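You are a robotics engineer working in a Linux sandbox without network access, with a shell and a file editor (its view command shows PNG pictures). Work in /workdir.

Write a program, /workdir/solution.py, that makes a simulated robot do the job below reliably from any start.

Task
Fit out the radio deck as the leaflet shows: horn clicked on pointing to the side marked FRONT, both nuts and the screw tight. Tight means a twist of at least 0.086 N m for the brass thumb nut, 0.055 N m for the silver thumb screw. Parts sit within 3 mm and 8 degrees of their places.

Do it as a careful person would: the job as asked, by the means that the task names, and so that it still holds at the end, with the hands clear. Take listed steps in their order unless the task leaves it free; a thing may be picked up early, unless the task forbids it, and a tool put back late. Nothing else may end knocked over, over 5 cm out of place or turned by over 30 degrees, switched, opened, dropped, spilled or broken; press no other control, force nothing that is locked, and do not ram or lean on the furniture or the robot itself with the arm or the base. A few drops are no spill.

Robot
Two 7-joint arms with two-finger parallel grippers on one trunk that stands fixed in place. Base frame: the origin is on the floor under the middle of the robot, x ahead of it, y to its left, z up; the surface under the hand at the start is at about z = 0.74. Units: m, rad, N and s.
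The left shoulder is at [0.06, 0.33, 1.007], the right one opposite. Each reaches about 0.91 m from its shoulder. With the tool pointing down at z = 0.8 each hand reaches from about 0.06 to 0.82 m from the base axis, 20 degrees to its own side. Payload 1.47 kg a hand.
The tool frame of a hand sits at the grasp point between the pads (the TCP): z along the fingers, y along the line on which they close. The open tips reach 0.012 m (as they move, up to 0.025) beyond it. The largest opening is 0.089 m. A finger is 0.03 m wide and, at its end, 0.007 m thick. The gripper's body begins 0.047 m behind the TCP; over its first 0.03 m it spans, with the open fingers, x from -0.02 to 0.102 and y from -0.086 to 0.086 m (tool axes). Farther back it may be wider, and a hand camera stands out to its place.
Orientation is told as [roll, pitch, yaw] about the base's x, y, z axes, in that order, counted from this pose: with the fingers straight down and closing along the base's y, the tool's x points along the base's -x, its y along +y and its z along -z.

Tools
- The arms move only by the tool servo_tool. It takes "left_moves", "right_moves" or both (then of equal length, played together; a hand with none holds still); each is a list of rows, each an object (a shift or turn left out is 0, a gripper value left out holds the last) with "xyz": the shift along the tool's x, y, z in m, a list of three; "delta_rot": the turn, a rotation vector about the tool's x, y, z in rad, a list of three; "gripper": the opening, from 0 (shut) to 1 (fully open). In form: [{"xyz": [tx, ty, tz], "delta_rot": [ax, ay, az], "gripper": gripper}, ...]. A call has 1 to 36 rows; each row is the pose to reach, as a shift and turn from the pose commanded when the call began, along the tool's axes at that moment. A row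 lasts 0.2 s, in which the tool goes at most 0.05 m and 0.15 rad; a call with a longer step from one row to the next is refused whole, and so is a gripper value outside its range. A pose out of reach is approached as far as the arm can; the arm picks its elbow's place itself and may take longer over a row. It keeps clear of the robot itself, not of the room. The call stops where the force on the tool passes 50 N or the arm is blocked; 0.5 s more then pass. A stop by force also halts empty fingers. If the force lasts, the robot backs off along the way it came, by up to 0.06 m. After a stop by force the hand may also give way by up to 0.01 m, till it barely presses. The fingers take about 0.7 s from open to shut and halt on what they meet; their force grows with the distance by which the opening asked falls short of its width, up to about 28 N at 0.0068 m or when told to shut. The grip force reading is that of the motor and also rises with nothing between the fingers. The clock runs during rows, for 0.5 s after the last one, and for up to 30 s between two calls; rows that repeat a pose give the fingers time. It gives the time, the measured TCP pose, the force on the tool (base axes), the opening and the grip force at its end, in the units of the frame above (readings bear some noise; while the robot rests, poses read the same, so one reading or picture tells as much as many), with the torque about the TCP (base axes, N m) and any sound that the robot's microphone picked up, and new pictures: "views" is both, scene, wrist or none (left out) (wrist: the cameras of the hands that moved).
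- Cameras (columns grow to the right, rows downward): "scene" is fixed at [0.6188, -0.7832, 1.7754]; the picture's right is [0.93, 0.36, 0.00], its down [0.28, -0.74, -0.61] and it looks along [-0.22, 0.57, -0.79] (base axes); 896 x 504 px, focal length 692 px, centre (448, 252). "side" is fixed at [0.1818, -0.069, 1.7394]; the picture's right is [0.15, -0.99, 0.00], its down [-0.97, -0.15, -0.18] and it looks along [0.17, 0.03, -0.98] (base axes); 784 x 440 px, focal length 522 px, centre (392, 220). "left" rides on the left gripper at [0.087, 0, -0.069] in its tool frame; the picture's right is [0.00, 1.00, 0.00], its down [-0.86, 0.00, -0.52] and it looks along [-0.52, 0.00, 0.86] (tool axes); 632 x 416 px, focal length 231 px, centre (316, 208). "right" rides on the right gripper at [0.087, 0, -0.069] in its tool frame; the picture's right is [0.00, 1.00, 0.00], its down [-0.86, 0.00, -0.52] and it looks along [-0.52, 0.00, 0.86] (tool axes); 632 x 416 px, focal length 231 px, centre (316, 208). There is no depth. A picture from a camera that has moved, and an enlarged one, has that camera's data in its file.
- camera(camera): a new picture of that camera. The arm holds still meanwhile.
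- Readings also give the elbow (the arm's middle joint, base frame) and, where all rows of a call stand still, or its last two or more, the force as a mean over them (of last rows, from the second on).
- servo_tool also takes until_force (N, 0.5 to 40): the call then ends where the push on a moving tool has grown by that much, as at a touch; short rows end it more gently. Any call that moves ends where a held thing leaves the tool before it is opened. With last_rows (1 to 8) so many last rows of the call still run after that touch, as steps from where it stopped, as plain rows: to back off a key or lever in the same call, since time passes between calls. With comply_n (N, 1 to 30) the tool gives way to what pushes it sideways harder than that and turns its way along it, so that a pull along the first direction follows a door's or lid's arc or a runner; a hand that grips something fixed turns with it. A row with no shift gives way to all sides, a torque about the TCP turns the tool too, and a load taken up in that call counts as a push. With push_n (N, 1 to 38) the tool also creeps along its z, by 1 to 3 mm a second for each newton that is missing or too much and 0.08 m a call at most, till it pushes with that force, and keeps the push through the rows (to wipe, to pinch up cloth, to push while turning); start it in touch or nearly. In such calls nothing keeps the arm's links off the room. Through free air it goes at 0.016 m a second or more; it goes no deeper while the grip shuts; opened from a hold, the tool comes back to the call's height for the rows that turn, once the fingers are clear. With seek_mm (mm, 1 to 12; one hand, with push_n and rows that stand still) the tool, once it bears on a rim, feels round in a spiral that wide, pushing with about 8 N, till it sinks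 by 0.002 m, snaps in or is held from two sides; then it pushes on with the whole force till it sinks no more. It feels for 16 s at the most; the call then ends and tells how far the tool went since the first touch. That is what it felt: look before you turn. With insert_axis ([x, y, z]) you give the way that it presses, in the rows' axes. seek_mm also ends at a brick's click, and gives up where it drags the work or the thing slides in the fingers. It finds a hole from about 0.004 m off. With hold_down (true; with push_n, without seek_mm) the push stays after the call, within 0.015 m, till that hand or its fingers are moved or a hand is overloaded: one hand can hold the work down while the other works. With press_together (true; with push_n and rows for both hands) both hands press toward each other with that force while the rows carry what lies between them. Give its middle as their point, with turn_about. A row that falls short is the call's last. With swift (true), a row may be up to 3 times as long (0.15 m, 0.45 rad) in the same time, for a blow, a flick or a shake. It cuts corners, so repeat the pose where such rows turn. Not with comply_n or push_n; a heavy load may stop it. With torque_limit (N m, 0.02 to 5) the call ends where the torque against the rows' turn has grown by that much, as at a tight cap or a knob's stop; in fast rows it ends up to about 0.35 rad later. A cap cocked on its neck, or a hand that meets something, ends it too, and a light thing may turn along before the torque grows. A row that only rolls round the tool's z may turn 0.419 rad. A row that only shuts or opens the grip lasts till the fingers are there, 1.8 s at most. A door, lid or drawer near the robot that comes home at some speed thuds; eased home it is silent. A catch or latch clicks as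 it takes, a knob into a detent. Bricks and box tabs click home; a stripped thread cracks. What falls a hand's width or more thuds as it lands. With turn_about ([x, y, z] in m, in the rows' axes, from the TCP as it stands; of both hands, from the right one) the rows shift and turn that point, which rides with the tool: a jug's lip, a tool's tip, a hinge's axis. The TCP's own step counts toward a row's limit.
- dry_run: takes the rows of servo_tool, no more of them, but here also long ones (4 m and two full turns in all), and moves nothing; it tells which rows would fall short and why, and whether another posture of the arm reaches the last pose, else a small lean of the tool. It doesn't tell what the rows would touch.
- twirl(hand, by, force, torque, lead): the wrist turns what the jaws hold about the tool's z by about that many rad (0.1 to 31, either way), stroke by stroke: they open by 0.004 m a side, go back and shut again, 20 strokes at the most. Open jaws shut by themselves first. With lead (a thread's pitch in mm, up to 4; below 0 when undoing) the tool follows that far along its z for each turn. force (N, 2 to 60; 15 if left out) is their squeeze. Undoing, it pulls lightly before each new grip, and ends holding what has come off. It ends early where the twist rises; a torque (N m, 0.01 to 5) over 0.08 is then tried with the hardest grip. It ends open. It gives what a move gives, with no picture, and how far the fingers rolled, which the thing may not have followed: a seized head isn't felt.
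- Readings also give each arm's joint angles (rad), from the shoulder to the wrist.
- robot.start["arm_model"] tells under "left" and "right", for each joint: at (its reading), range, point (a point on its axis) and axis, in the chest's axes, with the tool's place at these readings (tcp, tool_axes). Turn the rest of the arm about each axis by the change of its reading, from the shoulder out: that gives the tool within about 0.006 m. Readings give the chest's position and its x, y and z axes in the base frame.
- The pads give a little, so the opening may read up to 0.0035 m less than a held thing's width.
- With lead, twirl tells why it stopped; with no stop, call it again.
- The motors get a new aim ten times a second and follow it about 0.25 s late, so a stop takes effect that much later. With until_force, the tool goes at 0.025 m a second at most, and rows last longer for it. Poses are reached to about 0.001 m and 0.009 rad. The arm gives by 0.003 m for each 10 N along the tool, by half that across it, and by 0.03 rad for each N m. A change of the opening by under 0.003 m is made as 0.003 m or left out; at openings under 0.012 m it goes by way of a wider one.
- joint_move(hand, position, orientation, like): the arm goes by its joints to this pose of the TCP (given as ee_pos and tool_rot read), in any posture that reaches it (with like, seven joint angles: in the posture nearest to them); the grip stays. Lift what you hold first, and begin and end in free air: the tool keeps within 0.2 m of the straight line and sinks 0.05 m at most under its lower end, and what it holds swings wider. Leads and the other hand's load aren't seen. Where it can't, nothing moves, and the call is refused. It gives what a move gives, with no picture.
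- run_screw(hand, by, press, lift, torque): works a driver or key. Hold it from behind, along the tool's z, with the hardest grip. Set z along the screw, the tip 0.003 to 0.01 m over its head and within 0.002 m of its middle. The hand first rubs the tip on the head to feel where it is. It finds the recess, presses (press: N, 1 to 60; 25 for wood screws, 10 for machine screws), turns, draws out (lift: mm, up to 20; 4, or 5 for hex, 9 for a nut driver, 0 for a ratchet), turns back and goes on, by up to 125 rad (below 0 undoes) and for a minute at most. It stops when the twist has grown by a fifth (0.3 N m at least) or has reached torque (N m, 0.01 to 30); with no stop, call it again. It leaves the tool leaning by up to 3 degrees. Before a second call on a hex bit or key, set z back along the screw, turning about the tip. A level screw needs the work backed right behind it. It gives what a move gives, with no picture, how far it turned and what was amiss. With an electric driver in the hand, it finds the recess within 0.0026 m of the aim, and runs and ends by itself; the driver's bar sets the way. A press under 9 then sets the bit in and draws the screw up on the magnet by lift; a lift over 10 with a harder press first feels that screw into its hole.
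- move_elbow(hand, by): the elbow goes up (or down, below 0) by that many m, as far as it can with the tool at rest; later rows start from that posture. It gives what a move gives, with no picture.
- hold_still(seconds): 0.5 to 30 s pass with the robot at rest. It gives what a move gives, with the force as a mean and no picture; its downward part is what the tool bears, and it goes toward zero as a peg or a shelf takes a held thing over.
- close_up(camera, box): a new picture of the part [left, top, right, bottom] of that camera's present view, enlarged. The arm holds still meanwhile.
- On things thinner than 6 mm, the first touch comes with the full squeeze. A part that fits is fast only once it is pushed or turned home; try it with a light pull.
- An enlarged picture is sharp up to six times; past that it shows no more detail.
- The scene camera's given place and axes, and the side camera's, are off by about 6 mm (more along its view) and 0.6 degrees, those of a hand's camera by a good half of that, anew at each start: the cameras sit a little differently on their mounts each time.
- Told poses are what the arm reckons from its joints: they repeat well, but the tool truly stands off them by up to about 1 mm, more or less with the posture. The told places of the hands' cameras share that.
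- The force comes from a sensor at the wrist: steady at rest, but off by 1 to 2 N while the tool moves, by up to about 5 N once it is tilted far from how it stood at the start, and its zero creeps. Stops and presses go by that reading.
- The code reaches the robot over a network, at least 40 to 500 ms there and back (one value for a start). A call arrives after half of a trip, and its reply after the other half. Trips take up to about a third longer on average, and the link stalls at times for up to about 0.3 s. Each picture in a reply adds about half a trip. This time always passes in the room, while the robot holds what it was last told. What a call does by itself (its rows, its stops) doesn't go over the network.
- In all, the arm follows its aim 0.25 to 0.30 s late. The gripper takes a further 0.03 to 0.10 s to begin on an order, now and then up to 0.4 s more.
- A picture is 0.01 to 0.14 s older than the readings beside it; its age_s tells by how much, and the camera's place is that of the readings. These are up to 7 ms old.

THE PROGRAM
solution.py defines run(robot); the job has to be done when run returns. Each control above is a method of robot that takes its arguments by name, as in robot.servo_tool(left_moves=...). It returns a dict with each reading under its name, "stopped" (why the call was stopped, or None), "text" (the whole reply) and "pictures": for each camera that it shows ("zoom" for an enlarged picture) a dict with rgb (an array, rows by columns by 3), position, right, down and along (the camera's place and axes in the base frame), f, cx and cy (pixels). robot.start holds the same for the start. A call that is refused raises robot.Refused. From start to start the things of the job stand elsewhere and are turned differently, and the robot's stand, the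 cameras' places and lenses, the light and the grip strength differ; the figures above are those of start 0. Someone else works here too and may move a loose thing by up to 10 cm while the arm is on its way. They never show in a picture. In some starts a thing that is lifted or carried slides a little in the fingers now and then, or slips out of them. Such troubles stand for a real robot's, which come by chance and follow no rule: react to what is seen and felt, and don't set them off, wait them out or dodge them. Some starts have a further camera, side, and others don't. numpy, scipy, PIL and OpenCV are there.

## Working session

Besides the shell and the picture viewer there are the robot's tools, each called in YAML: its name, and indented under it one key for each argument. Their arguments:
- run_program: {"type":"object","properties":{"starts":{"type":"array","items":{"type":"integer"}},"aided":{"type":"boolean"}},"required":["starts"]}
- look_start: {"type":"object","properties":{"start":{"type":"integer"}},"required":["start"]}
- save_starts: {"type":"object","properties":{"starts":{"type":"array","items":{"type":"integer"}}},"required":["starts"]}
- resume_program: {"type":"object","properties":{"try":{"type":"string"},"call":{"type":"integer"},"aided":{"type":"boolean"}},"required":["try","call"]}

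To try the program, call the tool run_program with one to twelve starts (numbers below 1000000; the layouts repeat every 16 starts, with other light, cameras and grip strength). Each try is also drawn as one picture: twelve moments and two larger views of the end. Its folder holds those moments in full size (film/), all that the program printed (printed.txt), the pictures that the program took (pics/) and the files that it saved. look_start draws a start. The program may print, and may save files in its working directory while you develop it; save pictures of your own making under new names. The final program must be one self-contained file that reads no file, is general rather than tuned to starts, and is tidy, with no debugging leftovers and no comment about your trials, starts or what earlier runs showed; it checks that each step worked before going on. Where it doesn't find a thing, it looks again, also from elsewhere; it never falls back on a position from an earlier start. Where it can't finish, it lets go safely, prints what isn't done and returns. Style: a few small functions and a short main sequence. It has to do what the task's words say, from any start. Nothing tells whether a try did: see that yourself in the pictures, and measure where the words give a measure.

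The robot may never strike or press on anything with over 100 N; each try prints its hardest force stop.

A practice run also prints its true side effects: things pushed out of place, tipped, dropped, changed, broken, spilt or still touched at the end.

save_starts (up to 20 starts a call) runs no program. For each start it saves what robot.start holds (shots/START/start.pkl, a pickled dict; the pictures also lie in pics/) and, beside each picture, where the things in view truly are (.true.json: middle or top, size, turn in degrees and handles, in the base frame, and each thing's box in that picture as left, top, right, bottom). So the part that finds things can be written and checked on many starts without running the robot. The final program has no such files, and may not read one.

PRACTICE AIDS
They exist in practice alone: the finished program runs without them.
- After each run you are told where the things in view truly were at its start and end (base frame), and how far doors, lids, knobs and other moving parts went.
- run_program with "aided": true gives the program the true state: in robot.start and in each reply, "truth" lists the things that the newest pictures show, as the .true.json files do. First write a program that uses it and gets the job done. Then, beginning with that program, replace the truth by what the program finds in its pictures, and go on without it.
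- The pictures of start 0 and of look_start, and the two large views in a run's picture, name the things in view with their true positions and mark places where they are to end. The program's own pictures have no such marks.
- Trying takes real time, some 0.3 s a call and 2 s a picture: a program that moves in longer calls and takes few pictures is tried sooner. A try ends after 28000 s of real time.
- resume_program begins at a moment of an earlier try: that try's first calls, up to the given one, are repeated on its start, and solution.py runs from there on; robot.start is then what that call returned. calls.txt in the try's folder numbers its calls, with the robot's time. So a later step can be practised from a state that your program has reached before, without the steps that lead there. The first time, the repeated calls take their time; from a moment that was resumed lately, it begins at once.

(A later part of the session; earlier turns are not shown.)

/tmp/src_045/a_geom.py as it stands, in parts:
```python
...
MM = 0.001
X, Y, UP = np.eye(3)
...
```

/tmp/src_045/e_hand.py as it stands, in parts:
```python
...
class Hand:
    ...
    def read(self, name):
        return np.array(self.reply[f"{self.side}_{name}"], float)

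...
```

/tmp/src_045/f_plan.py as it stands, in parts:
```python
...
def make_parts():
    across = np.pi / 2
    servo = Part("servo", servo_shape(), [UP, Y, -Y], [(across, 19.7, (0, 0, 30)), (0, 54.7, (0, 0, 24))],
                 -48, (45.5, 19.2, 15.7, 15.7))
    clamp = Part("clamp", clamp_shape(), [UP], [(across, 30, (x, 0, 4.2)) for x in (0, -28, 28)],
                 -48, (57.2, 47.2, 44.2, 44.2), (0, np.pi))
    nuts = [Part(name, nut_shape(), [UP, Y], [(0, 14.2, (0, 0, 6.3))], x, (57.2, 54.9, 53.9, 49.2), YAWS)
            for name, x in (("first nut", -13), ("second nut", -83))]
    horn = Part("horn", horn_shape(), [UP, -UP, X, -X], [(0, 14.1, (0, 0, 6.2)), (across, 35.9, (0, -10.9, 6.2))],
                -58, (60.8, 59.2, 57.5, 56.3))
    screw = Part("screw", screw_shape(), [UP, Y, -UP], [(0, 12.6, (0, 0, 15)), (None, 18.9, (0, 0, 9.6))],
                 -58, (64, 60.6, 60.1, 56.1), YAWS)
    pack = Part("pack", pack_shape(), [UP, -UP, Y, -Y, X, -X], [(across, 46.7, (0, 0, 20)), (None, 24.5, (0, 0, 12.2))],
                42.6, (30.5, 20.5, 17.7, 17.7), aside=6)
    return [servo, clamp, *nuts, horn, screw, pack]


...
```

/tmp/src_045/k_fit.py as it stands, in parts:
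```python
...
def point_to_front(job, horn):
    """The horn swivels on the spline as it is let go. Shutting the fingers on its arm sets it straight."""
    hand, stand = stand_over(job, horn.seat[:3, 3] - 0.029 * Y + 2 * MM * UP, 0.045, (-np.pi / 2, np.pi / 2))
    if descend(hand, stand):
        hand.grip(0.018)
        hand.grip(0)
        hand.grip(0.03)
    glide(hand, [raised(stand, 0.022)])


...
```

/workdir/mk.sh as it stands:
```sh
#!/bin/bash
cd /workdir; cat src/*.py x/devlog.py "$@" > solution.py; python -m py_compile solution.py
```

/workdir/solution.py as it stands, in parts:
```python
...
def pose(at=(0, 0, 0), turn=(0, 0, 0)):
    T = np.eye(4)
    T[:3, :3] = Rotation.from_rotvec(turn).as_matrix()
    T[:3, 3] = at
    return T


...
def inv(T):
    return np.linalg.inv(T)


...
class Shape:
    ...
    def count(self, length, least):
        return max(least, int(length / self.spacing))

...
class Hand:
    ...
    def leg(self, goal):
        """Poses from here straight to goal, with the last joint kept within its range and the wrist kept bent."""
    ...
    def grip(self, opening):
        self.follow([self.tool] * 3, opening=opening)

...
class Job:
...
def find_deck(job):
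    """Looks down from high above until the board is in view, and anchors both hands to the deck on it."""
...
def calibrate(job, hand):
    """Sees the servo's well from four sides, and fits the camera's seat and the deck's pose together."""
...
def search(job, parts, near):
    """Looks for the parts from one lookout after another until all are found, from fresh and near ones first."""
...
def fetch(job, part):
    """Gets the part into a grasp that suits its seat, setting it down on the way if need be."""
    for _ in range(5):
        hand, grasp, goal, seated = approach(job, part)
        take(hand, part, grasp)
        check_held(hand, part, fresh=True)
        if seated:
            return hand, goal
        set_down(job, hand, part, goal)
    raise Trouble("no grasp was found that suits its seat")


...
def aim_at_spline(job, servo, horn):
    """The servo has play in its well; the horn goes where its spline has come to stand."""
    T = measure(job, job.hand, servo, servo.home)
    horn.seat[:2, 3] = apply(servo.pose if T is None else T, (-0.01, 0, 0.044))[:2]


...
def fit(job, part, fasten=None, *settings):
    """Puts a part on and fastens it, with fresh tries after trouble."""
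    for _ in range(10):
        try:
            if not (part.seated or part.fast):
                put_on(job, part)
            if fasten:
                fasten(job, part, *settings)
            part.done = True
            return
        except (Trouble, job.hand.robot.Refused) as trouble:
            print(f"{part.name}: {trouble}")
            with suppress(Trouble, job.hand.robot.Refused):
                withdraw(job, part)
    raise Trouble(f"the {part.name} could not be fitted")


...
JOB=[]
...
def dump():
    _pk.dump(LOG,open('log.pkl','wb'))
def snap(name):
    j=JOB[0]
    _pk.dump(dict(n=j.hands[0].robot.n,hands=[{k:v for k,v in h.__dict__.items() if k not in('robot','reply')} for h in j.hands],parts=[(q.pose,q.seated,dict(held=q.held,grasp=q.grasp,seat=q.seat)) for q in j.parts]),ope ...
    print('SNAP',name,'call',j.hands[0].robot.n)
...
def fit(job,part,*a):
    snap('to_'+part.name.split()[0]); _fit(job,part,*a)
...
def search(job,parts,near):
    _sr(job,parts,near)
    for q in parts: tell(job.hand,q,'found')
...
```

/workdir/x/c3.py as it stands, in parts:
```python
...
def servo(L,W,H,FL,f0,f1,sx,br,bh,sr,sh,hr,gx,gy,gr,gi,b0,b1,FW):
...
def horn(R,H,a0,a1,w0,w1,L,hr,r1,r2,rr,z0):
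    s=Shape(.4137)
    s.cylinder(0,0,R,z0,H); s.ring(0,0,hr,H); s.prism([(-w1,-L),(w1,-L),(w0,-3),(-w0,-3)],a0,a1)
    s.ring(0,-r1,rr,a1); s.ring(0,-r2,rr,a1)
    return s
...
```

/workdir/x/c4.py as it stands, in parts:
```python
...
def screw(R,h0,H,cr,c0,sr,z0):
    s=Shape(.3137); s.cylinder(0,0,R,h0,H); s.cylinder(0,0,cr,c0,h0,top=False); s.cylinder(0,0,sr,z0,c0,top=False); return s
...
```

```bash
cd /workdir; sec(){ sed -n "/SNAP to_$2/,\$p" runs/045_start$1/full.txt | awk 'NR>1 && /SNAP/{exit} {print}' | cut -c1-200 | grep -v "^    until_force.*w 0.0[0-9]* $" | sed 's/stopped in row [0-9]* ([a-z]* hand)://; s/; the commanded.*//'; }; for s in 50:first 50:screw 58:second 53:horn; do echo "== $s"; sec ${s%:*} ${s#*:} | head -32; done; for s in 50 53 55 59; do sec $s horn | grep measure | cut -c1-130; done
```

```text
== 50:first
SNAP to_first call 181
take left lean0 spot[0. 5.] [185] first nut est [-270.44  -43.22   -0.06] r[  0.  -0. -15.] | true-est [ 1.4 -0.4 -0.9] yaw -0 tilt 0 #69
    until_force [204] t 419.1 part [-12.9   0.5  55.9] F [-0.5 -0.2  0.3] T [0.06 0.04 0.  ] w 0.0144  touch
    push_n,comply_n [205] t 421.9 part [-13.    0.   53.3] F [ 0.  -0.9  4.4] T [0.08 0.02 0.  ] w 0.0144 
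measure [211] first nut est [-12.74   0.18  53.66] r[ -0.  -0. -30.] | true-est [ 1.7 -0.5 -0.7] yaw -15 tilt 0 #81
    torque_limit [261] t 570.8 tool [-12.9  -0.1  79.2] F [0.4 0.  0. ] T [ 0.05  0.04 -0.06] w 0.0144  the torque grew by the amount asked
    torque_limit [264] t 576.3 tool [-13.    0.1  79.1] F [ 0.3 -0.1  0.1] T [ 0.07  0.05 -0.04] w 0.0148  the torque grew by the amount asked
    torque_limit [267] t 580.3 tool [-13.    0.1  79.1] F [ 1.1 -0.6  0.1] T [ 0.03  0.07 -0.06] w 0.0144  the torque grew by the amount asked
    twirl [270] t 585.8 tool [-14.2   2.4  84.4] F [ 0.3 -0.4 -0.1] T [ 0.07  0.03 -0.01] w 0.0 fingers rolled: 0.0 | strokes: 0 | stopped: the grip shut on nothing
measure [275] first nut est [-12.42   0.72  50.56] r[  0.1   0.  -30. ] | true-est [ 0.9 -1.2 -1.4] yaw -32 tilt 0 #84
first nut: it does not come tight
    torque_limit [285] t 605.0 tool [-12.8  -0.3  79. ] F [ 0.4 -0.2 -0.1] T [-0.02  0.02 -0.08] w 0.0144  the torque grew by the amount asked
    torque_limit [288] t 608.9 tool [-12.8  -0.2  78.9] F [-0.4 -0.7  0.2] T [ 0.1   0.04 -0.1 ] w 0.0144  the torque grew by the amount asked
    torque_limit [291] t 613.0 tool [-13.3   0.3  79.2] F [ 0.4 -0.3 -0.1] T [ 0.    0.07 -0.06] w 0.0144  the torque grew by the amount asked
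    twirl [294] t 627.9 tool [-12.7   0.3  78.9] F [ 0.2 -0.2  0.1] T [ 0.05  0.02 -0.02] w 0.0226 fingers rolled: 0.035 | strokes: 2 | stopped: the twist at the wrist rose to the torque asked for
measure [299] first nut est [-12.46   0.67  50.26] r[  0.  -0. -30.] | true-est [ 1.3 -1.1 -1.2] yaw -36 tilt 0 #87
== 50:screw
SNAP to_screw call 563
take left lean45 spot[-9.   3.2] [567] screw est [186.38 -21.51   6.24] r[90.  -2.2 -2.2] | true-est [ 0.9  0.1 -0.2] yaw -3 tilt 90 #121
    until_force [580] t 1106.1 part [-58.1  -3.5  62.9] F [ 0.9 -0.3 -0.5] T [-0.06  0.05 -0.05] w 0.0125  touch
    until_force [590] t 1113.9 part [-58.7   0.4  59.1] F [ 0.4  0.  -1. ] T [-0.08  0.   -0.03] w 0.0125  touch
    push_n,comply_n [591] t 1116.7 part [-58.5   0.4  59.1] F [-0.2  0.2  5.8] T [-0.16  0.03 -0.04] w 0.0125 
measure [597] screw est [-58.64   0.53  59.85] r[-0.   0.1 90. ] | true-est [ 2.3 -0.5 -0.4] yaw 171 tilt 0 #133
    torque_limit [633] t 1227.1 tool [-58.    0.3  89.6] F [ 1.6 -0.4  0.2] T [ 0.05  0.12 -0.09] w 0.0125  the torque grew by the amount asked
    torque_limit [636] t 1232.6 tool [-58.    0.3  90.4] F [ 0.9 -0.5  0. ] T [ 0.02  0.17 -0.1 ] w 0.0121  the torque grew by the amount asked
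    torque_limit [639] t 1236.8 tool [-57.9   0.3  90.5] F [ 1.3  0.  -0.2] T [ 0.01  0.12 -0.13] w 0.0121  the torque grew by the amount asked
    twirl [642] t 1251.5 tool [-57.8   0.2  90.4] F [ 1.3 -0.1  0. ] T [ 0.02  0.17 -0.04] w 0.0191 fingers rolled: 0.035 | strokes: 2 | stopped: the twist at the wrist rose to the torque asked for
measure [647] screw est [-58.2    0.78  57.84] r[-0.  -0.2 90. ] | true-est [ 1.2 -0.5 -0.6] yaw 171 tilt 0 #136
measure [652] screw est [-57.89   0.42  58.14] r[-0.2 -0.2 90. ] | true-est [ 1. -0. -1.] yaw 171 tilt 0 #138
measure [657] screw est [-58.14   0.74  57.81] r[-0.  -0.3 90. ] | true-est [ 1.1 -0.4 -0.6] yaw 171 tilt 0 #140
screw: it is not all the way down
    torque_limit [667] t 1284.5 tool [-58.6   0.7  90.1] F [ 0.9 -0.7  0.4] T [ 0.07  0.12 -0.08] w 0.0125  the torque grew by the amount asked
    torque_limit [670] t 1288.5 tool [-58.4   0.4  89.9] F [ 1.5 -0.8  0.4] T [ 0.04  0.22 -0.13] w 0.0125  the torque grew by the amount asked
    torque_limit [673] t 1292.9 tool [-58.5   0.5  90.1] F [ 1.9 -0.4  0.1] T [ 0.08  0.15 -0.13] w 0.0125  the torque grew by the amount asked
    twirl [676] t 1307.5 tool [-58.4   0.3  90.3] F [ 1.4 -0.6  0.3] T [ 0.1   0.18 -0.05] w 0.0191 fingers rolled: 0.035 | strokes: 2 | stopped: the twist at the wrist rose to the torque asked for
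measure [681] screw est [-58.13   0.81  57.79] r[-0.  -0.2 90. ] | true-est [ 1.2 -1.4 -0.7] yaw 171 tilt 0 #143
== 58:second
SNAP to_second call 354
take left lean0 spot[0. 5.] [358] second nut est [-173.36  -46.59   -0.06] r[  0.  -0. 150.] | true-est [ 0.4 -0.7 -1.5] yaw -156 tilt 0 #93
    until_force [375] t 833.2 part [-83.    0.1  53.5] F [-0.2 -0.1  0.9] T [-0.05 -0.02  0.01] w 0.0149  touch
    push_n,comply_n [376] t 836.0 part [-83.    0.1  53.4] F [-0.6  0.1  4.8] T [-0.02 -0.03  0.01] w 0.0149 
measure [382] second nut est [-82.92   0.15  53.68] r[  0.   -0.3 104.6] | true-est [-0.8 -0.4 -1.2] yaw 152 tilt 0 #103
   [546 t1100.7] servo_tool stopped= the held thing left the tool
    torque_limit [546] t 1100.7 tool [-82.4   0.6  81.7] F [ 0.3 -0.2  1.8] T [ 0.01  0.09 -0.01] w 0.0  the held thing left the tool
    twirl [549] t 1109.9 tool [-83.2   0.   79.5] F [ 0.3 -0.3  0.8] T [0.04 0.05 0.  ] w 0.0236 fingers rolled: 0.593 | strokes: 1
measure [554] second nut est [-82.99  -0.15  49.32] r[ -0.3   0.3 104.6] | true-est [-0.5 -0.1 -0.9] yaw 148 tilt 0 #106
second nut: it does not come tight
    torque_limit [564] t 1125.8 tool [-83.3  -0.3  79.6] F [-0.6  0.9  1.9] T [ 0.    0.04 -0.09] w 0.0144  the torque grew by the amount asked
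    torque_limit [567] t 1129.8 tool [-83.3  -0.1  79.4] F [0.8 0.2 0.7] T [-0.1   0.03 -0.02] w 0.0149  the torque grew by the amount asked
    torque_limit [570] t 1133.7 tool [-83.1  -0.1  79.4] F [ 0.4 -0.5  1.3] T [-0.01  0.05 -0.04] w 0.0149  the torque grew by the amount asked
    twirl [573] t 1147.7 tool [-82.8  -0.1  79.3] F [0.4 0.4 0.5] T [-0.06  0.06  0.  ] w 0.0228 fingers rolled: 0.017 | strokes: 2 | stopped: the twist at the wrist rose to the torque asked for
measure [578] second nut est [-82.55  -0.09  49.71] r[ -0.3   0.3 104.6] | true-est [-0.8 -0.3 -1.3] yaw 127 tilt 0 #109
measure [580] servo est [-48.     0.24  15.85] r[-0.1 -0.8  0.1] | true-est [-0.1 -0.7 -1.2] yaw -0 tilt 0 #111
== 53:horn
SNAP to_horn call 509
take right lean0 spot[9. 5.] [520] horn est [-130.45   30.45    0.04] r[   0.     0.  -141.8] | true-est [-0.2 -1.  -0.6] yaw -141 tilt 0 #106
    until_force [531] t 993.9 part [-154.   -19.4    1.1] F [-0.1 -0.2 -0.2] T [ 0.04  0.03 -0.01] w 0.036  touch
take right lean5 spot[0.  3.2] [537] horn est [-153.49  -19.52    0.38] r[  1.2   6.9 148.8] | true-est [ 0.1 -2.   0.2] yaw 149 tilt 5 #109
    until_force [563] t 1030.5 part [-56.7   0.2  59.9] F [-0.2 -0.6  0.2] T [ 0.07  0.05 -0.01] w 0.0145  touch
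    push_n,comply_n [564] t 1033.1 part [-56.9   0.2  59.9] F [-0.4 -0.5  6.2] T [ 0.03  0.07 -0.01] w 0.0145 
    push_n,seek_mm [566] t 1051.2 part [-57.3   0.7  59.3] F [ 1.2 -0.1  4.5] T [ 0.05  0.03 -0.01] w 0.0139 the right tool went since the first touch: [0.0011, 0.0011, -0.0008]
    until_force [579] t 1059.6 part [-58.1  -0.2  59.9] F [ 0.1 -0.1 -0.3] T [ 0.02  0.05 -0.02] w 0.0139  touch
    push_n,comply_n [580] t 1062.3 part [-58.1   0.   59.9] F [0.4 0.4 4.7] T [-0.01  0.07 -0.02] w 0.0139 
    push_n,seek_mm [582] t 1080.3 part [-58.8   0.6  58.5] F [-0.4 -2.8  4.8] T [-0.04  0.06 -0.02] w 0.0145 the right tool went since the first touch: [0.0011, 0.001, -0.0014]
    until_force [595] t 1088.1 part [-58.3   0.3  60.1] F [ 0.6  2.1 -0.9] T [ 0.12  0.04 -0.02] w 0.0145  touch
    push_n,comply_n [596] t 1090.7 part [-58.4   0.4  60.1] F [-0.3 -0.3  5.2] T [ 0.03  0.08 -0.03] w 0.0145 
    push_n,seek_mm [598] t 1109.0 part [-58.6  -0.2  58.9] F [ 0.6 -1.2  2.8] T [ 0.    0.05 -0.02] w 0.0139 the right tool went since the first touch: [-0.0002, 0.0004, -0.0011]
horn: it does not go in
    until_force [611] t 1131.3 part [147.6  14.8   1.8] F [ 0.  -0.2 -0.4] T [ 0.05  0.07 -0.01] w 0.0139  touch
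take right lean0 spot[0.  3.2] [619] horn est [148.82  12.99  -0.26] r[ 0.  -0.  -1.9] | true-est [-0.1 -0.7  0.2] yaw -1 tilt 5 #137
    until_force [636] t 1162.8 part [-57.7   0.3  60.1] F [ 0.  -0.1  0. ] T [ 0.03  0.04 -0.01] w 0.0139  touch
    push_n,comply_n [637] t 1165.4 part [-57.9   0.5  59.9] F [0.1 0.1 4.4] T [-0.02  0.05 -0.01] w 0.0139 
    push_n,seek_mm [639] t 1172.2 part [-58.2  -0.1  59.1] F [-0.3 -0.9  0.3] T [ 0.03  0.07 -0.02] w 0.0139 the right tool went since the first touch: [0.0003, 0.0014, -0.0009] | stopped in row 10 (r
measure [653] horn est [-58.16   0.46  58.8 ] r[ 5.5 -0.1  2.4] | true-est [ 0.1 -2.1 -0.9] yaw 2 tilt 6 #148
    until_force [660] t 1198.2 tool [-57.7   0.1  89. ] F [ 0.3 -0.2  0.1] T [ 0.04  0.09 -0.01] w 0.0  touch
    push_n,comply_n [661] t 1200.8 tool [-58.    0.4  88.8] F [ 0.4  0.7 10.5] T [ 0.08  0.07 -0.01] w 0.0 
   [663] ['heard: snap']
    push_n,comply_n [663] t 1204.5 tool [-56.5  -1.   87.7] F [-0.4 -0.5 22.6] T [ 0.07  0.09 -0.01] w 0.0 heard: snap
measure [668] horn est [-58.2   -0.09  56.52] r[-0.   0.2  3.6] | true-est [ 0.9 -1.9 -0.7] yaw 4 tilt 0 #151
measure [548] horn est [-58.35   0.75  58.38] r[5.4 0.2 2.8] | true-est [ 1.8 -0.3 -0.5] yaw 2 tilt 6 #117
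measure [563] horn est [-58.36   0.27  56.49] r[-0.1 -0.2  2.8] | true-est [ 1.8 -0.3 -0.5] yaw 2 tilt 0 #120
measure [653] horn est [-58.16   0.46  58.8 ] r[ 5.5 -0.1  2.4] | true-est [ 0.1 -2.1 -0.9] yaw 2 tilt 6 #148
measure [668] horn est [-58.2   -0.09  56.52] r[-0.   0.2  3.6] | true-est [ 0.9 -1.9 -0.7] yaw 4 tilt 0 #151
measure [532] horn est [-58.46   0.19  58.73] r[ 5.6 -0.2  2.2] | true-est [ 0.5 -0.8 -1. ] yaw 2 tilt 6 #106
measure [547] horn est [-58.73  -0.16  56.35] r[ 0.2 -0.4  3.5] | true-est [ 0.1 -0.8 -0.8] yaw 4 tilt 0 #109
measure [504] horn est [-58.38   0.85  58.4 ] r[ 5.7 -0.4  4.4] | true-est [ 0.6  0.  -0.7] yaw 4 tilt 6 #100
measure [509] horn est [-58.74   0.78  58.26] r[5.5 3.3 3.6] | true-est [ 0.8  0.3 -0.5] yaw 4 tilt 6 #102
measure [524] horn est [-58.52   0.43  56.28] r[-0.3 -0.1  4.9] | true-est [ 0.6  0.5 -0.6] yaw 5 tilt 0 #105
```

```bash
cd /workdir; python - <<'E'
import glob,re,collections,numpy as np
D=collections.defaultdict(list)
for f in sorted(glob.glob('runs/04[35]*/full.txt')):
    tight=False
    for l in open(f):
        if l.startswith('SNAP'): tight=False
        if 'twirl' in l or 'snap' in l: tight=True
        m=re.match(r'measure \[\d+\] (.*) est \[ *(\S+) +(\S+) +([^\s\]]+) *\] r\[ *(\S+) +(\S+) +([^\s\]]+)',l)
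        if m: D[m.group(1).split()[-1],tight].append([float(x) for x in m.groups()[1:]])
for k,v in sorted(D.items()):
    v=np.array(v); print(k,len(v),'z',np.percentile(v[:,2],[0,10,50,90,100]).round(1),'y',np.percentile(v[:,1],[0,50,100]).round(1),'x',np.percentile((v[:,0]+(70*(v[:,0]<-70) if k[0]=='nut' else 0)),[0,50,100]).round(1))
E
grep -c "est None" runs/04[35]*/full.txt | grep -v ":0"
```

```text
('clamp', False) 24 z [44.5 44.6 44.9 45.1 45.3] y [-0.9 -0.4  0.8] x [-48.6 -48.1 -47.2]
('horn', False) 25 z [58.  58.3 58.5 58.7 59. ] y [-0.3  0.5  1.2] x [-58.7 -58.2 -57.5]
('horn', True) 24 z [56.1 56.2 56.4 56.6 56.7] y [-0.3  0.2  0.8] x [-58.7 -58.1 -57.4]
('nut', False) 48 z [53.1 53.5 53.7 54.  54.1] y [-0.2  0.1  0.3] x [-13.4 -13.  -12.7]
('nut', True) 51 z [49.1 49.5 49.9 50.3 50.6] y [-0.8  0.1  0.8] x [-13.9 -13.1 -12.3]
('pack', False) 23 z [14.2 15.9 16.6 17.2 17.6] y [-1.  -0.3  0.4] x [42.1 43.2 44.2]
('screw', False) 24 z [59.3 59.5 60.  60.3 60.5] y [-0.6  0.1  1.2] x [-58.9 -58.  -57.4]
('screw', True) 27 z [57.  57.  57.3 57.8 58.1] y [-0.3  0.2  1.1] x [-58.8 -58.1 -57.4]
('servo', False) 24 z [15.  15.7 16.  16.4 16.9] y [-0.6 -0.   0.6] x [-48.8 -48.  -46.8]
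('servo', True) 24 z [15.  15.4 16.1 16.8 17.2] y [-0.2  0.3  1.1] x [-48.6 -47.8 -47.3]
runs/043_start46/full.txt:8
runs/043_start49/full.txt:3
```

```bash
cd /workdir; python - <<'E'
p='src/f_plan.py'; s=open(p).read()
s=s.replace("(45.5, 19.2, 15.7, 15.7)","(45.5, 19.2, 16, 16)").replace("(57.2, 54.9, 53.9, 49.2)","(57.2, 54.9, 53.9, 49.6)").replace("(60.8, 59.2, 57.5, 56.3)","(60.8, 59.2, 58, 56.3)").replace("(64, 60.6, 60.1, 56.1)","(64, 60.6, 60.1, 57)")
open(p,'w').write(s)
p='src/k_fit.py'; s=open(p).read()
s=s.replace("- 0.029 * Y + 2 * MM * UP","- 0.029 * Y + 1.5 * MM * UP"); open(p,'w').write(s)
E
grep -n "\.level\|\.home\|\.seat" src/*.py | cut -c1-170; for f in runs/0[34]*/full.txt; do grep -B2 "slipped in the fingers" $f | grep -v "^--" | tr '\n' '~' | sed 's/until_force//g; s/F \[[^]]*\] T \[[^]]*\]//g; s/  */ /g; s/stopped.*hand)://' | cut -c1-420 | sed "s|^\(.\)|${f:5:11} \1|" ; grep -q "slipped in" $f && echo; done
```

```text
src/f_plan.py:41:        self.entry, self.inside, self.level, self.home = np.array(levels) * MM
src/f_plan.py:42:        self.seat = pose((x * MM, 0, self.level))
src/f_plan.py:47:        self.seating = np.arange(len(self.grasps)) < len(self.grasps) / len(pinches)
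src/f_plan.py:50:        self.seated, self.fast, self.done = False, False, False
src/f_plan.py:159:        costs[:, (tools[:, 2, 0] < -0.3) | ~part.seating] = np.inf
src/f_plan.py:198:    twins, seats = part.twins(part.pose), part.twins(part.seat)
src/j_carry.py:233:    seat = part.like(part.seat, part.pose)
src/j_carry.py:236:    tilt, yaws = (0.1, (0, -0.2, 0.2)) if level > part.home and not part.round else (0.02, (0,))
src/j_carry.py:237:    guesses = [raised(seat, z - seat[2, 3]) @ flat(0, 0, 0, yaw) for z in {level, part.level} for yaw in yaws]
src/j_carry.py:245:    yaw, top = yaw_of(hand.tool @ DOWN), max(apply(T, part.shape.points)[:, 2].max() for T in (part.seat, part.pose))
src/j_carry.py:246:    views = [flat(*part.seat[:2, 3], top + 0.04, yaw + turn) @ DOWN for turn in (-1.0, 1.0)]
src/k_fit.py:10:    aside, turn = norm((T - part.seat)[:2, 3]), turn_of(inv(part.like(part.seat, T)) @ T)
src/k_fit.py:11:    limits = (0.2, 0.2, 0.07 if level > part.home else 0.135)
src/k_fit.py:12:    return aside < 2.5 * MM and part.home - 6 * MM < T[2, 3] < part.level + 1.7 * MM and (abs(turn) < limits).all()
src/k_fit.py:21:        part.seated = T is not None and sits(part, T, level)
src/k_fit.py:22:        if part.seated and T[2, 3] < level + 1.7 * MM:
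src/k_fit.py:25:    raise Trouble("it is not all the way down" if part.seated else "it does not sit in its seat")
src/k_fit.py:30:    T = measure(job, job.hand, servo, servo.home)
src/k_fit.py:31:    horn.seat[:2, 3] = apply(servo.pose if T is None else T, (-0.01, 0, 0.044))[:2]
src/k_fit.py:48:    hand, stand = stand_over(job, horn.seat[:3, 3] - 0.029 * Y + 1.5 * MM * UP, 0.045, (-np.pi / 2, np.pi / 2))
src/k_fit.py:62:    check_seat(job, job.hand, part, part.level)
src/k_fit.py:67:    hand, stand = stand_over(job, np.r_[horn.seat[:2, 3], 0.068], 0, YAWS)
src/k_fit.py:74:    check_seat(job, hand, horn, horn.home)
src/k_fit.py:76:        horn.seated = False
src/k_fit.py:100:    hand, stand = stand_over(job, np.r_[part.seat[:2, 3], tips], opening, YAWS if sweep > 1 else (0, np.pi))
src/k_fit.py:109:    check_seat(job, hand, part, part.home)
src/k_fit.py:140:    if norm((part.pose - part.seat)[:2, 3]) < 0.012:
src/k_fit.py:142:            return check_seat(job, hand, part, part.level)
src/k_fit.py:166:            if not (part.seated or part.fast):
src/k_fit.py:191:    screw.seat[:2, 3] = horn.pose[:2, 3]
030_start15  [97] t 183.7 tool [ 133.8 -161.2 37.5] w 0.0296 ~ [99] t 186.6 part [ 132.9 -160.4 14.5] w 0.0201 ~servo: it slipped in the fingers~

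034_start15  [98] t 183.8 part [ 133.3 -160.8 14.4] w 0.0201 ~ [101 t186.9] servo_tool  the held thing left the tool; the commanded pose is now the measured one~first nut: it slipped in the fingers~

034_start20  [685] t 1096.5 part [267.4 -24.9 24.3] w 0.0467 ~ [688 t1100.3] servo_tool  the held thing left the tool; the commanded pose is now the measured one~pack: it slipped in the fingers~

034_start25  [607] t 1064.8 tool [249.3 26.1 37.6] w 0.0568 ~ [609 t1067.9] servo_tool  the held thing left the tool; the commanded pose is now the measured one~pack: it slipped in the fingers~

034_start4/  [280] t 497.6 tool [-159.8 -37.6 25.7] w 0.0234 ~ [282 t500.7] servo_tool  the held thing left the tool; the commanded pose is now the measured one~second nut: it slipped in the fingers~

037_start29  [96] t 214.9 part [-179. -157.5 14.6] w 0.0199 ~ [99 t220.6] servo_tool  the held thing left the tool; the commanded pose is now the measured one~servo: it slipped in the fingers~

037_start30  [114] t 246.5 part [-231.6 -161.3 14.7] w 0.0198 ~ [117 t251.8] servo_tool  the held thing left the tool; the commanded pose is now the measured one~servo: it slipped in the fingers~ [697] t 1276.0 tool [ 54.9 -126.2 31.4] w 0.0573 ~ [699] t 1279.5 part [ 54.6 -115. 23.3] w 0.0467 ~pack: it slipped in the fingers~

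037_start37  [108] t 216.4 part [-297.6 48.7 24.7] w 0.0199 ~ [112 t225.2] servo_tool  the held thing left the tool; the commanded pose is now the measured one~servo: it slipped in the fingers~

040_start9/  [684] t 1114.3 tool [-60.6 -11.5 78.8] w 0.046 ~ [686 t1117.2] servo_tool  the held thing left the tool; the commanded pose is now the measured one~horn: it slipped in the fingers~

043_start46  [651] t 1049.1 tool [ 53.8 -126.4 32. ] w 0.0572 ~ [653] t 1052.0 part [ 52.7 -115.2 22.4] w 0.0468 ~pack: it slipped in the fingers~

043_start48  [108] t 240.1 part [ 97.5 -130.5 19.6] w 0.02 ~ [111 t244.4] servo_tool  the held thing left the tool; the commanded pose is now the measured one~servo: it slipped in the fingers~

045_start58  [107] t 254.6 part [-257.3 -154.6 14.9] w 0.02 ~ [110 t258.3] servo_tool  the held thing left the tool; the commanded pose is now the measured one~servo: it slipped in the fingers~
```

```bash
cd /workdir; cat > x/stress.py <<'E'
RNG=np.random.default_rng(0); ARM=[None]
_cy=carry
def carry(job,hand,part,goal,margin=0.012):
    if getattr(part,'dropped',False): return _cy(job,hand,part,goal,margin)
    part.dropped=True
    n=len(hand.leg(goal@inv(part.held))); ARM[0]=int(RNG.uniform(0,1.05)*n); print('ARMED',ARM[0],n)
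    _cy(job,hand,part,goal,margin)
    if ARM[0] is not None: drop(hand)
def drop(hand):
    ARM[0]=None; g,hand.gripped=hand.gripped,0
    hand.grip(hand.width+.008); print('DROP at',(hand.tool[:3,3]*1e3).round(0),'call',hand.robot.n); hand.gripped=g; hand.grip(0); hand.grip(0)
_gl=glide
def glide(hand,way,opening=None):
    if ARM[0] is None or len(way)<3 : return _gl(hand,way,opening)
    if ARM[0]>=len(way): ARM[0]-=len(way); return _gl(hand,way,opening)
    _gl(hand,way[:ARM[0]+1],opening); drop(hand)
def run(robot):
    global RNG
    import traceback
    RNG=np.random.default_rng(int(robot.start['pictures']['left']['rgb'].sum()))
    t0=_time.time(); out=_sys.stdout; _sys.stdout=open('full.txt','w',buffering=1)
    try:
        job=Job(robot); servo,clamp,n1,n2,horn,screw,pack=job.parts
        find_deck(job)
        for hand in job.hands: calibrate(job,hand)
        search(job,job.parts,job.hand.tool[:3,3])
        for part in job.parts:
            snap('to_'+part.name.split()[0])
            try:
                if part in (horn,screw) and not (servo.done and (part is horn or horn.done)): continue
                if part is horn: aim_at_spline(job,servo,horn)
                if part is screw: screw.seat[:2,3]=horn.pose[:2,3]
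                fit(job,part,click_on if part is horn else None)
            except Trouble as t: print('Stopped',t)
    except Exception: traceback.print_exc(file=_sys.stdout)
    finally:
        _sys.stdout.close(); _sys.stdout=out; dump()
        L=open('full.txt').read().split('\n'); names=tuple(q.name+':' for q in JOB[0].parts)+('Stopped','Traceback')
        print('; '.join(l[:60] for l in L if l.startswith(names) and 'slipped' not in l)[:600],'| done',sum(q.done for q in JOB[0].parts),'real %.0f'%(_time.time()-t0))
E
./mk.sh x/stress.py; sed -i 's/    for _ in range(10):\n        try/XX/' solution.py; python - <<'E'
s=open('/workdir/solution.py').read(); assert s.count("for _ in range(10):")==1
open('/workdir/solution.py','w').write(s.replace("for _ in range(10):","for _ in range(5):"))
E
python -c "import solution"
```

```text
(no output)
```

run_program:
  starts: [0,1,2,3,5,6,8,10]
  aided: true

```text
start 0: the program ran to its end; ended at 2208 s after 1124 calls; force stops 0; side effects: none; picture: runs/046_start0/film.png
truly, at the start (base frame, m): new steering servo middle [0.325, -0.147, 0.766], turned -177.0 degrees; blue servo clamp middle [0.505, 0.166, 0.76], turned -90.0 degrees; yellow hard pack middle [0.55, -0.174, 0.762], turned 82.0 degrees; brass thumb nut middle [0.415, 0.22, 0.754], turned -90.0 degrees; brass thumb nut middle [0.414, 0.149, 0.754], turned 91.0 degrees; red servo horn middle [0.511, 0.085, 0.754], turned -90.0 degrees; silver thumb screw middle [0.398, -0.248, 0.756], turned 48.0 degrees; radio deck middle [0.46, -0.05, 0.778], turned -90.0 degrees; green parts board middle [0.46, -0.05, 0.749], turned -90.0 degrees; yellow tool chest middle [0.455, 0.365, 0.764], turned -90.0 degrees; radio deck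 leaflet middle [0.697, -0.101, 0.873], turned -90.0 degrees; beige tent roll middle [0.362, 0.37, 0.761], turned -90.0 degrees; white cool box lid middle [0.535, 0.38, 0.757], turned -90.0 degrees; red fire extinguisher middle [0.46, 0.435, 0.774], turned -90.0 degrees; green jerry can middle [0.375, 0.448, 0.774], turned -90.0 degrees
truly, at the end (base frame, m): new steering servo middle [0.459, 0.005, 0.788], turned -90.0 degrees; blue servo clamp middle [0.465, 0.065, 0.784], turned -79.0 degrees; yellow hard pack middle [0.459, -0.084, 0.78], turned -90.0 degrees; brass thumb nut middle [0.46, -0.029, 0.808], turned -104.0 degrees; brass thumb nut middle [0.484, 0.068, 0.758], turned 51.0 degrees; red servo horn middle [0.415, 0.014, 0.762], turned 91.0 degrees; silver thumb screw middle [0.398, -0.246, 0.756], turned 48.0 degrees; radio deck middle [0.46, -0.043, 0.778], turned -90.0 degrees; green parts board middle [0.46, -0.048, 0.749], turned -90.0 degrees; radio deck leaflet middle [0.697, -0.101, 0.873], turned -90.0 degrees; red jerry can middle [0.375, 0.5, 0.774], turned -90.0 degrees; green jerry can middle [0.375, 0.448, 0.774], turned -90.0 degrees; white gas bottle middle [0.46, 0.498, 0.772], turned -90.0 degrees; red fire extinguisher middle [0.46, 0.435, 0.774], turned -90.0 degrees; beige tent roll middle [0.362, 0.37, 0.761], turned -90.0 degrees; yellow tool chest middle [0.455, 0.365, 0.764], turned -90.0 degrees
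clamp: it is nowhere to be seen; clamp: it is nowhere to be seen; clamp: it is nowhere to be seen; clamp: it is nowhere to be seen; Stopped the clamp could not be fitted; second nut: no hand has a clear way to take it; second nut: no hand has a clear way to take it; second nut: no hand has a clear way to take it; second nut: no hand has a clear way to take it; Stopped the second nut could not be fitted; horn: it does not go in; horn: it does not go in; horn: it does not go in; horn: it does not sit in its seat; Stopped the horn could not be fitted | done 3 real 3861

start 1: the program ran to its end; ended at 1056 s after 569 calls; force stops 0; side effects: none; picture: runs/046_start1/film.png
truly, at the start (base frame, m): new steering servo middle [0.369, 0.139, 0.762], turned 7.0 degrees; blue servo clamp middle [0.555, 0.116, 0.76], turned -90.0 degrees; yellow hard pack middle [0.542, -0.397, 0.762], turned 30.0 degrees; brass thumb nut middle [0.436, 0.222, 0.744], turned -149.0 degrees; brass thumb nut middle [0.465, 0.115, 0.754], turned -90.0 degrees; red servo horn middle [0.538, 0.038, 0.754], turned 135.0 degrees; silver thumb screw middle [0.46, -0.24, 0.761], turned -90.0 degrees; yellow tool chest middle [0.505, 0.315, 0.764], turned -90.0 degrees; radio deck middle [0.51, -0.1, 0.778], turned -90.0 degrees; beige tent roll middle [0.412, 0.32, 0.761], turned -90.0 degrees; green parts board middle [0.51, -0.1, 0.749], turned -90.0 degrees; white cool box lid middle [0.585, 0.33, 0.757], turned -90.0 degrees; red fire extinguisher middle [0.51, 0.385, 0.774], turned -90.0 degrees; green jerry can middle [0.425, 0.398, 0.774], turned -90.0 degrees; radio deck leaflet middle [0.743, -0.083, 0.873], turned -88.0 degrees; red jerry can middle [0.425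, 0.45, 0.774], turned -90.0 degrees
truly, at the end (base frame, m): new steering servo middle [0.509, -0.051, 0.788], turned -90.0 degrees; blue servo clamp middle [0.509, -0.051, 0.797], turned -90.0 degrees; yellow hard pack middle [0.51, -0.142, 0.78], turned -90.0 degrees; brass thumb nut middle [0.51, -0.017, 0.808], turned 174.0 degrees; brass thumb nut middle [0.51, -0.087, 0.808], turned -156.0 degrees; red servo horn middle [0.498, -0.041, 0.81], turned -92.0 degrees; silver thumb screw middle [0.435, -0.286, 0.759], turned 96.0 degrees; radio deck middle [0.51, -0.1, 0.778], turned -90.0 degrees; green parts board middle [0.51, -0.1, 0.749], turned -90.0 degrees; radio deck leaflet middle [0.743, -0.083, 0.873], turned -88.0 degrees; red jerry can middle [0.425, 0.45, 0.774], turned -90.0 degrees; green jerry can middle [0.425, 0.398, 0.774], turned -90.0 degrees; white gas bottle middle [0.51, 0.448, 0.772], turned -90.0 degrees; beige tent roll middle [0.412, 0.32, 0.761], turned -90.0 degrees; roof rack middle [0.5, 0.621, 0.785], turned -90.0 degrees; red fire extinguisher middle [0.51, 0.385, 0.774], turned -90.0 degrees
screw: no hand has a clear way to take it; screw: no hand has a clear way to take it; screw: no hand has a clear way to take it; screw: no hand has a clear way to take it; Stopped the screw could not be fitted | done 6 real 1797

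start 2: the program ran to its end; ended at 2439 s after 1055 calls; force stops 0; side effects: none; picture: runs/046_start2/film.png
truly, at the start (base frame, m): new steering servo middle [0.708, 0.004, 0.772], turned 113.0 degrees; blue servo clamp middle [0.655, 0.166, 0.76], turned -90.0 degrees; yellow hard pack middle [0.476, -0.071, 0.759], turned 23.0 degrees; brass thumb nut middle [0.565, 0.22, 0.754], turned -90.0 degrees; brass thumb nut middle [0.565, 0.165, 0.754], turned -90.0 degrees; red servo horn middle [0.661, 0.085, 0.754], turned -90.0 degrees; silver thumb screw middle [0.581, -0.234, 0.756], turned -23.0 degrees; radio deck middle [0.61, -0.05, 0.778], turned -90.0 degrees; green parts board middle [0.61, -0.05, 0.749], turned -90.0 degrees; beige tent roll middle [0.512, 0.37, 0.761], turned -90.0 degrees
truly, at the end (base frame, m): new steering servo middle [0.609, -0.001, 0.788], turned -90.0 degrees; blue servo clamp middle [0.61, -0.001, 0.797], turned -90.0 degrees; yellow hard pack middle [0.635, -0.238, 0.762], turned -90.0 degrees; brass thumb nut middle [0.61, -0.036, 0.808], turned -146.0 degrees; brass thumb nut middle [0.61, 0.034, 0.808], turned -168.0 degrees; red servo horn middle [0.598, 0.01, 0.81], turned -91.0 degrees; silver thumb screw middle [0.627, -0.087, 0.774], turned -2.0 degrees; radio deck middle [0.61, -0.049, 0.778], turned -90.0 degrees; green parts board middle [0.61, -0.049, 0.749], turned -90.0 degrees; radio deck leaflet middle [0.845, -0.051, 0.873], turned -91.0 degrees; red jerry can middle [0.525, 0.5, 0.774], turned -90.0 degrees; green jerry can middle [0.525, 0.448, 0.774], turned -90.0 degrees; beige tent roll middle [0.512, 0.37, 0.761], turned -90.0 degrees; white gas bottle middle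 [0.61, 0.498, 0.772], turned -90.0 degrees; red fire extinguisher middle [0.61, 0.435, 0.774], turned -90.0 degrees; yellow tool chest middle [0.605, 0.365, 0.764], turned -90.0 degrees
screw: it is nowhere to be seen; screw: it is nowhere to be seen; screw: it is nowhere to be seen; screw: it is nowhere to be seen; Stopped the screw could not be fitted; pack: it does not go in; pack: it does not go in; pack: it does not go in; pack: it does not go in; Stopped the pack could not be fitted | done 5 real 4206

start 3: the program ran to its end; ended at 1665 s after 785 calls; force stops 0; side effects: none; picture: runs/046_start3/film.png
truly, at the start (base frame, m): new steering servo middle [0.506, -0.039, 0.772], turned -99.0 degrees; blue servo clamp middle [0.455, 0.166, 0.76], turned -90.0 degrees; yellow hard pack middle [0.271, -0.171, 0.759], turned -179.0 degrees; brass thumb nut middle [0.367, 0.195, 0.754], turned 96.0 degrees; brass thumb nut middle [0.365, 0.165, 0.754], turned -90.0 degrees; red servo horn middle [0.461, 0.085, 0.754], turned -90.0 degrees; silver thumb screw middle [0.352, -0.172, 0.756], turned 151.0 degrees; radio deck leaflet middle [0.635, -0.049, 0.873], turned -89.0 degrees; radio deck middle [0.41, -0.05, 0.778], turned -90.0 degrees; green parts board middle [0.41, -0.05, 0.749], turned -90.0 degrees; yellow tool chest middle [0.405, 0.365, 0.764], turned -90.0 degrees; white cool box lid middle [0.485, 0.38, 0.757], turned -90.0 degrees
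truly, at the end (base frame, m): new steering servo middle [0.41, -0.001, 0.788], turned -89.0 degrees; blue servo clamp middle [0.409, -0.001, 0.797], turned -90.0 degrees; yellow hard pack middle [0.409, -0.092, 0.78], turned -90.0 degrees; brass thumb nut middle [0.409, -0.036, 0.808], turned 92.0 degrees; brass thumb nut middle [0.409, 0.034, 0.808], turned -62.0 degrees; red servo horn middle [0.398, 0.009, 0.81], turned -93.0 degrees; silver thumb screw middle [0.362, 0.046, 0.756], turned -12.0 degrees; radio deck middle [0.409, -0.049, 0.778], turned -90.0 degrees; green parts board middle [0.41, -0.05, 0.749], turned -90.0 degrees; radio deck leaflet middle [0.635, -0.049, 0.873], turned -89.0 degrees; red jerry can middle [0.325, 0.5, 0.774], turned -90.0 degrees; green jerry can middle [0.325, 0.448, 0.774], turned -90.0 degrees; white gas bottle middle [0.41, 0.498, 0.772], turned -90.0 degrees; red fire extinguisher middle [0.41, 0.435, 0.774], turned -90.0 degrees; beige tent roll middle [0.312, 0.37, 0.761], turned -90.0 degrees; yellow tool chest middle [0.405, 0.365, 0.764], turned -90.0 degrees
horn: it does not go in; screw: it does not sit in its seat; screw: it is nowhere to be seen; screw: it is nowhere to be seen; screw: no hand has a clear way to take it; Stopped the screw could not be fitted | done 6 real 2840

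start 5: the program ran to its end; ended at 1738 s after 689 calls; force stops 0; side effects: none; picture: runs/046_start5/film.png
truly, at the start (base frame, m): new steering servo middle [0.509, 0.248, 0.772], turned 154.0 degrees; blue servo clamp middle [0.505, 0.166, 0.76], turned -90.0 degrees; yellow hard pack middle [0.369, -0.274, 0.762], turned -52.0 degrees; brass thumb nut middle [0.299, 0.243, 0.744], turned 130.0 degrees; brass thumb nut middle [0.415, 0.165, 0.754], turned -90.0 degrees; red servo horn middle [0.498, 0.089, 0.755], turned 133.0 degrees; silver thumb screw middle [0.41, -0.19, 0.761], turned -90.0 degrees; radio deck middle [0.46, -0.05, 0.778], turned -90.0 degrees; yellow tool chest middle [0.455, 0.365, 0.764], turned -90.0 degrees; beige tent roll middle [0.362, 0.37, 0.761], turned -90.0 degrees; green parts board middle [0.46, -0.05, 0.749], turned -90.0 degrees; white cool box lid middle [0.535, 0.38, 0.757], turned -90.0 degrees; red fire extinguisher middle [0.46, 0.435, 0.774], turned -90.0 degrees; green jerry can middle [0.375, 0.448, 0.774], turned -90.0 degrees; radio deck leaflet middle [0.69, -0.033, 0.873], turned -91.0 degrees; white gas bottle middle [0.46, 0.498, 0.772], turned -90.0 degrees
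truly, at the end (base frame, m): new steering servo middle [0.46, -0.002, 0.788], turned -90.0 degrees; blue servo clamp middle [0.46, -0.001, 0.797], turned -90.0 degrees; yellow hard pack middle [0.459, -0.092, 0.78], turned -90.0 degrees; brass thumb nut middle [0.46, 0.034, 0.808], turned -164.0 degrees; brass thumb nut middle [0.46, -0.036, 0.808], turned -147.0 degrees; red servo horn middle [0.481, -0.026, 0.776], turned -172.0 degrees; silver thumb screw middle [0.411, -0.19, 0.761], turned -91.0 degrees; radio deck middle [0.46, -0.049, 0.778], turned -90.0 degrees; green parts board middle [0.46, -0.05, 0.749], turned -90.0 degrees; radio deck leaflet middle [0.69, -0.033, 0.873], turned -91.0 degrees; red jerry can middle [0.375, 0.5, 0.774], turned -90.0 degrees; green jerry can middle [0.375, 0.448, 0.774], turned -90.0 degrees; white gas bottle middle [0.46, 0.498, 0.772], turned -90.0 degrees; red fire extinguisher middle [0.46, 0.435, 0.774], turned -90.0 degrees; beige tent roll middle [0.362, 0.37, 0.761], turned -90.0 degrees; yellow tool chest middle [0.455, 0.365, 0.764], turned -90.0 degrees
clamp: it is nowhere to be seen; clamp: it is nowhere to be seen; horn: it is nowhere to be seen; horn: it is nowhere to be seen; horn: it is nowhere to be seen; horn: it is nowhere to be seen; Stopped the horn could not be fitted | done 5 real 2847

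start 6: the program ran to its end; ended at 1208 s after 616 calls; force stops 0; side effects: none; picture: runs/046_start6/film.png
truly, at the start (base frame, m): new steering servo middle [0.306, -0.201, 0.772], turned -167.0 degrees; blue servo clamp middle [0.455, 0.166, 0.76], turned -90.0 degrees; yellow hard pack middle [0.266, -0.045, 0.758], turned -112.0 degrees; brass thumb nut middle [0.258, 0.239, 0.744], turned 131.0 degrees; brass thumb nut middle [0.365, 0.165, 0.754], turned -90.0 degrees; red servo horn middle [0.442, 0.084, 0.754], turned 66.0 degrees; silver thumb screw middle [0.349, -0.259, 0.756], turned -91.0 degrees; radio deck middle [0.41, -0.05, 0.778], turned -90.0 degrees; green parts board middle [0.41, -0.05, 0.749], turned -90.0 degrees; radio deck leaflet middle [0.645, -0.14, 0.873], turned -92.0 degrees; yellow tool chest middle [0.405, 0.365, 0.764], turned -90.0 degrees; white cool box lid middle [0.485, 0.38, 0.757], turned -90.0 degrees; beige tent roll middle [0.312, 0.37, 0.761], turned -90.0 degrees; red fire extinguisher middle [0.41, 0.435, 0.774], turned -90.0 degrees
truly, at the end (base frame, m): new steering servo middle [0.41, -0.002, 0.788], turned -90.0 degrees; blue servo clamp middle [0.411, -0.001, 0.797], turned -90.0 degrees; yellow hard pack middle [0.409, -0.093, 0.78], turned -90.0 degrees; brass thumb nut middle [0.41, 0.033, 0.808], turned 164.0 degrees; brass thumb nut middle [0.41, -0.036, 0.804], turned -57.0 degrees; red servo horn middle [0.409, 0.024, 0.814], turned -42.0 degrees; silver thumb screw middle [0.349, -0.259, 0.756], turned -91.0 degrees; radio deck middle [0.41, -0.05, 0.778], turned -90.0 degrees; green parts board middle [0.41, -0.05, 0.749], turned -90.0 degrees; radio deck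 leaflet middle [0.645, -0.14, 0.873], turned -92.0 degrees; red jerry can middle [0.325, 0.5, 0.774], turned -90.0 degrees; green jerry can middle [0.325, 0.448, 0.774], turned -90.0 degrees; white gas bottle middle [0.41, 0.498, 0.772], turned -90.0 degrees; red fire extinguisher middle [0.41, 0.435, 0.774], turned -90.0 degrees; beige tent roll middle [0.312, 0.37, 0.761], turned -90.0 degrees; yellow tool chest middle [0.405, 0.365, 0.764], turned -90.0 degrees
horn: it is nowhere to be seen; horn: it is nowhere to be seen; horn: it is nowhere to be seen; horn: it is nowhere to be seen; Stopped the horn could not be fitted | done 5 real 1908

start 8: the program ran to its end; ended at 1576 s after 874 calls; force stops 0; side effects: none; picture: runs/046_start8/film.png
truly, at the start (base frame, m): new steering servo middle [0.318, 0.041, 0.772], turned 149.0 degrees; blue servo clamp middle [0.455, 0.166, 0.76], turned -90.0 degrees; yellow hard pack middle [0.27, -0.204, 0.758], turned -122.0 degrees; brass thumb nut middle [0.371, 0.247, 0.754], turned -56.0 degrees; brass thumb nut middle [0.365, 0.165, 0.754], turned -90.0 degrees; red servo horn middle [0.461, 0.085, 0.754], turned -90.0 degrees; silver thumb screw middle [0.349, -0.097, 0.756], turned -66.0 degrees; radio deck middle [0.41, -0.05, 0.778], turned -90.0 degrees; green parts board middle [0.41, -0.05, 0.749], turned -90.0 degrees; radio deck leaflet middle [0.647, -0.043, 0.873], turned -89.0 degrees; yellow tool chest middle [0.405, 0.365, 0.764], turned -90.0 degrees; beige tent roll middle [0.312, 0.37, 0.761], turned -90.0 degrees; white cool box lid middle [0.485, 0.38, 0.757], turned -90.0 degrees; red fire extinguisher middle [0.41, 0.435, 0.774], turned -90.0 degrees; green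 jerry can middle [0.325, 0.448, 0.774], turned -90.0 degrees
truly, at the end (base frame, m): new steering servo middle [0.413, -0.002, 0.788], turned -87.0 degrees; blue servo clamp middle [0.413, -0.001, 0.797], turned -87.0 degrees; yellow hard pack middle [0.432, -0.239, 0.762], turned -90.0 degrees; brass thumb nut middle [0.411, 0.033, 0.808], turned -26.0 degrees; brass thumb nut middle [0.416, -0.037, 0.808], turned -141.0 degrees; red servo horn middle [0.401, 0.008, 0.81], turned -89.0 degrees; silver thumb screw middle [0.412, 0.008, 0.819], turned 177.0 degrees; radio deck middle [0.417, -0.05, 0.778], turned -86.0 degrees; green parts board middle [0.41, -0.049, 0.749], turned -90.0 degrees; red jerry can middle [0.325, 0.5, 0.774], turned -90.0 degrees; green jerry can middle [0.325, 0.448, 0.774], turned -90.0 degrees; white gas bottle middle [0.41, 0.498, 0.772], turned -90.0 degrees; red fire extinguisher middle [0.41, 0.435, 0.774], turned -90.0 degrees; radio deck leaflet middle [0.647, -0.043, 0.873], turned -89.0 degrees; beige tent roll middle [0.312, 0.37, 0.761], turned -90.0 degrees; yellow tool chest middle [0.405, 0.365, 0.764], turned -90.0 degrees
pack: it does not go in; pack: it does not go in; pack: it does not go in; pack: it does not go in; Stopped the pack could not be fitted | done 6 real 2624

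start 10: the program ran to its end; ended at 1683 s after 797 calls; force stops 0; side effects: sd horn on the floor; picture: runs/046_start10/film.png
truly, at the start (base frame, m): new steering servo middle [0.355, 0.208, 0.762], turned -77.0 degrees; blue servo clamp middle [0.555, 0.166, 0.76], turned -90.0 degrees; yellow hard pack middle [0.575, -0.353, 0.762], turned 158.0 degrees; brass thumb nut middle [0.476, 0.203, 0.754], turned -147.0 degrees; brass thumb nut middle [0.463, 0.123, 0.754], turned 114.0 degrees; red servo horn middle [0.541, 0.089, 0.754], turned -18.0 degrees; silver thumb screw middle [0.477, -0.175, 0.756], turned -17.0 degrees; radio deck middle [0.51, -0.05, 0.778], turned -90.0 degrees; green parts board middle [0.51, -0.05, 0.749], turned -90.0 degrees; beige tent roll middle [0.412, 0.37, 0.761], turned -90.0 degrees; yellow tool chest middle [0.505, 0.365, 0.764], turned -90.0 degrees; white cool box lid middle [0.585, 0.38, 0.757], turned -90.0 degrees; red fire extinguisher middle [0.51, 0.435, 0.774], turned -90.0 degrees; radio deck leaflet middle [0.745, -0.1, 0.873], turned -90.0 degrees; green jerry can middle [0.425, 0.448, 0.774], turned -90.0 degrees; red jerry can middle [0.425, 0.5, 0.774], turned -90.0 degrees
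truly, at the end (base frame, m): new steering servo middle [0.51, -0.002, 0.788], turned -90.0 degrees; blue servo clamp middle [0.51, -0.002, 0.797], turned -90.0 degrees; yellow hard pack middle [0.51, -0.092, 0.78], turned -90.0 degrees; brass thumb nut middle [0.51, -0.036, 0.808], turned 75.0 degrees; brass thumb nut middle [0.51, 0.033, 0.808], turned 156.0 degrees; red servo horn middle [0.247, 0.461, 0.004], turned -142.0 degrees; silver thumb screw middle [0.477, -0.175, 0.756], turned -17.0 degrees; radio deck middle [0.51, -0.05, 0.778], turned -90.0 degrees; green parts board middle [0.51, -0.05, 0.749], turned -90.0 degrees; radio deck leaflet middle [0.745, -0.1, 0.873], turned -90.0 degrees; red jerry can middle [0.425, 0.5, 0.774], turned -90.0 degrees; green jerry can middle [0.425, 0.448, 0.774], turned -90.0 degrees; beige tent roll middle [0.412, 0.37, 0.761], turned -90.0 degrees; white gas bottle middle [0.51, 0.498, 0.772], turned -90.0 degrees; red fire extinguisher middle [0.51, 0.435, 0.774], turned -90.0 degrees; yellow tool chest middle [0.505, 0.365, 0.764], turned -90.0 degrees
horn: no hand gets at it; horn: it is nowhere to be seen; horn: it is nowhere to be seen; horn: it is nowhere to be seen; Stopped the horn could not be fitted | done 5 real 2562
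```

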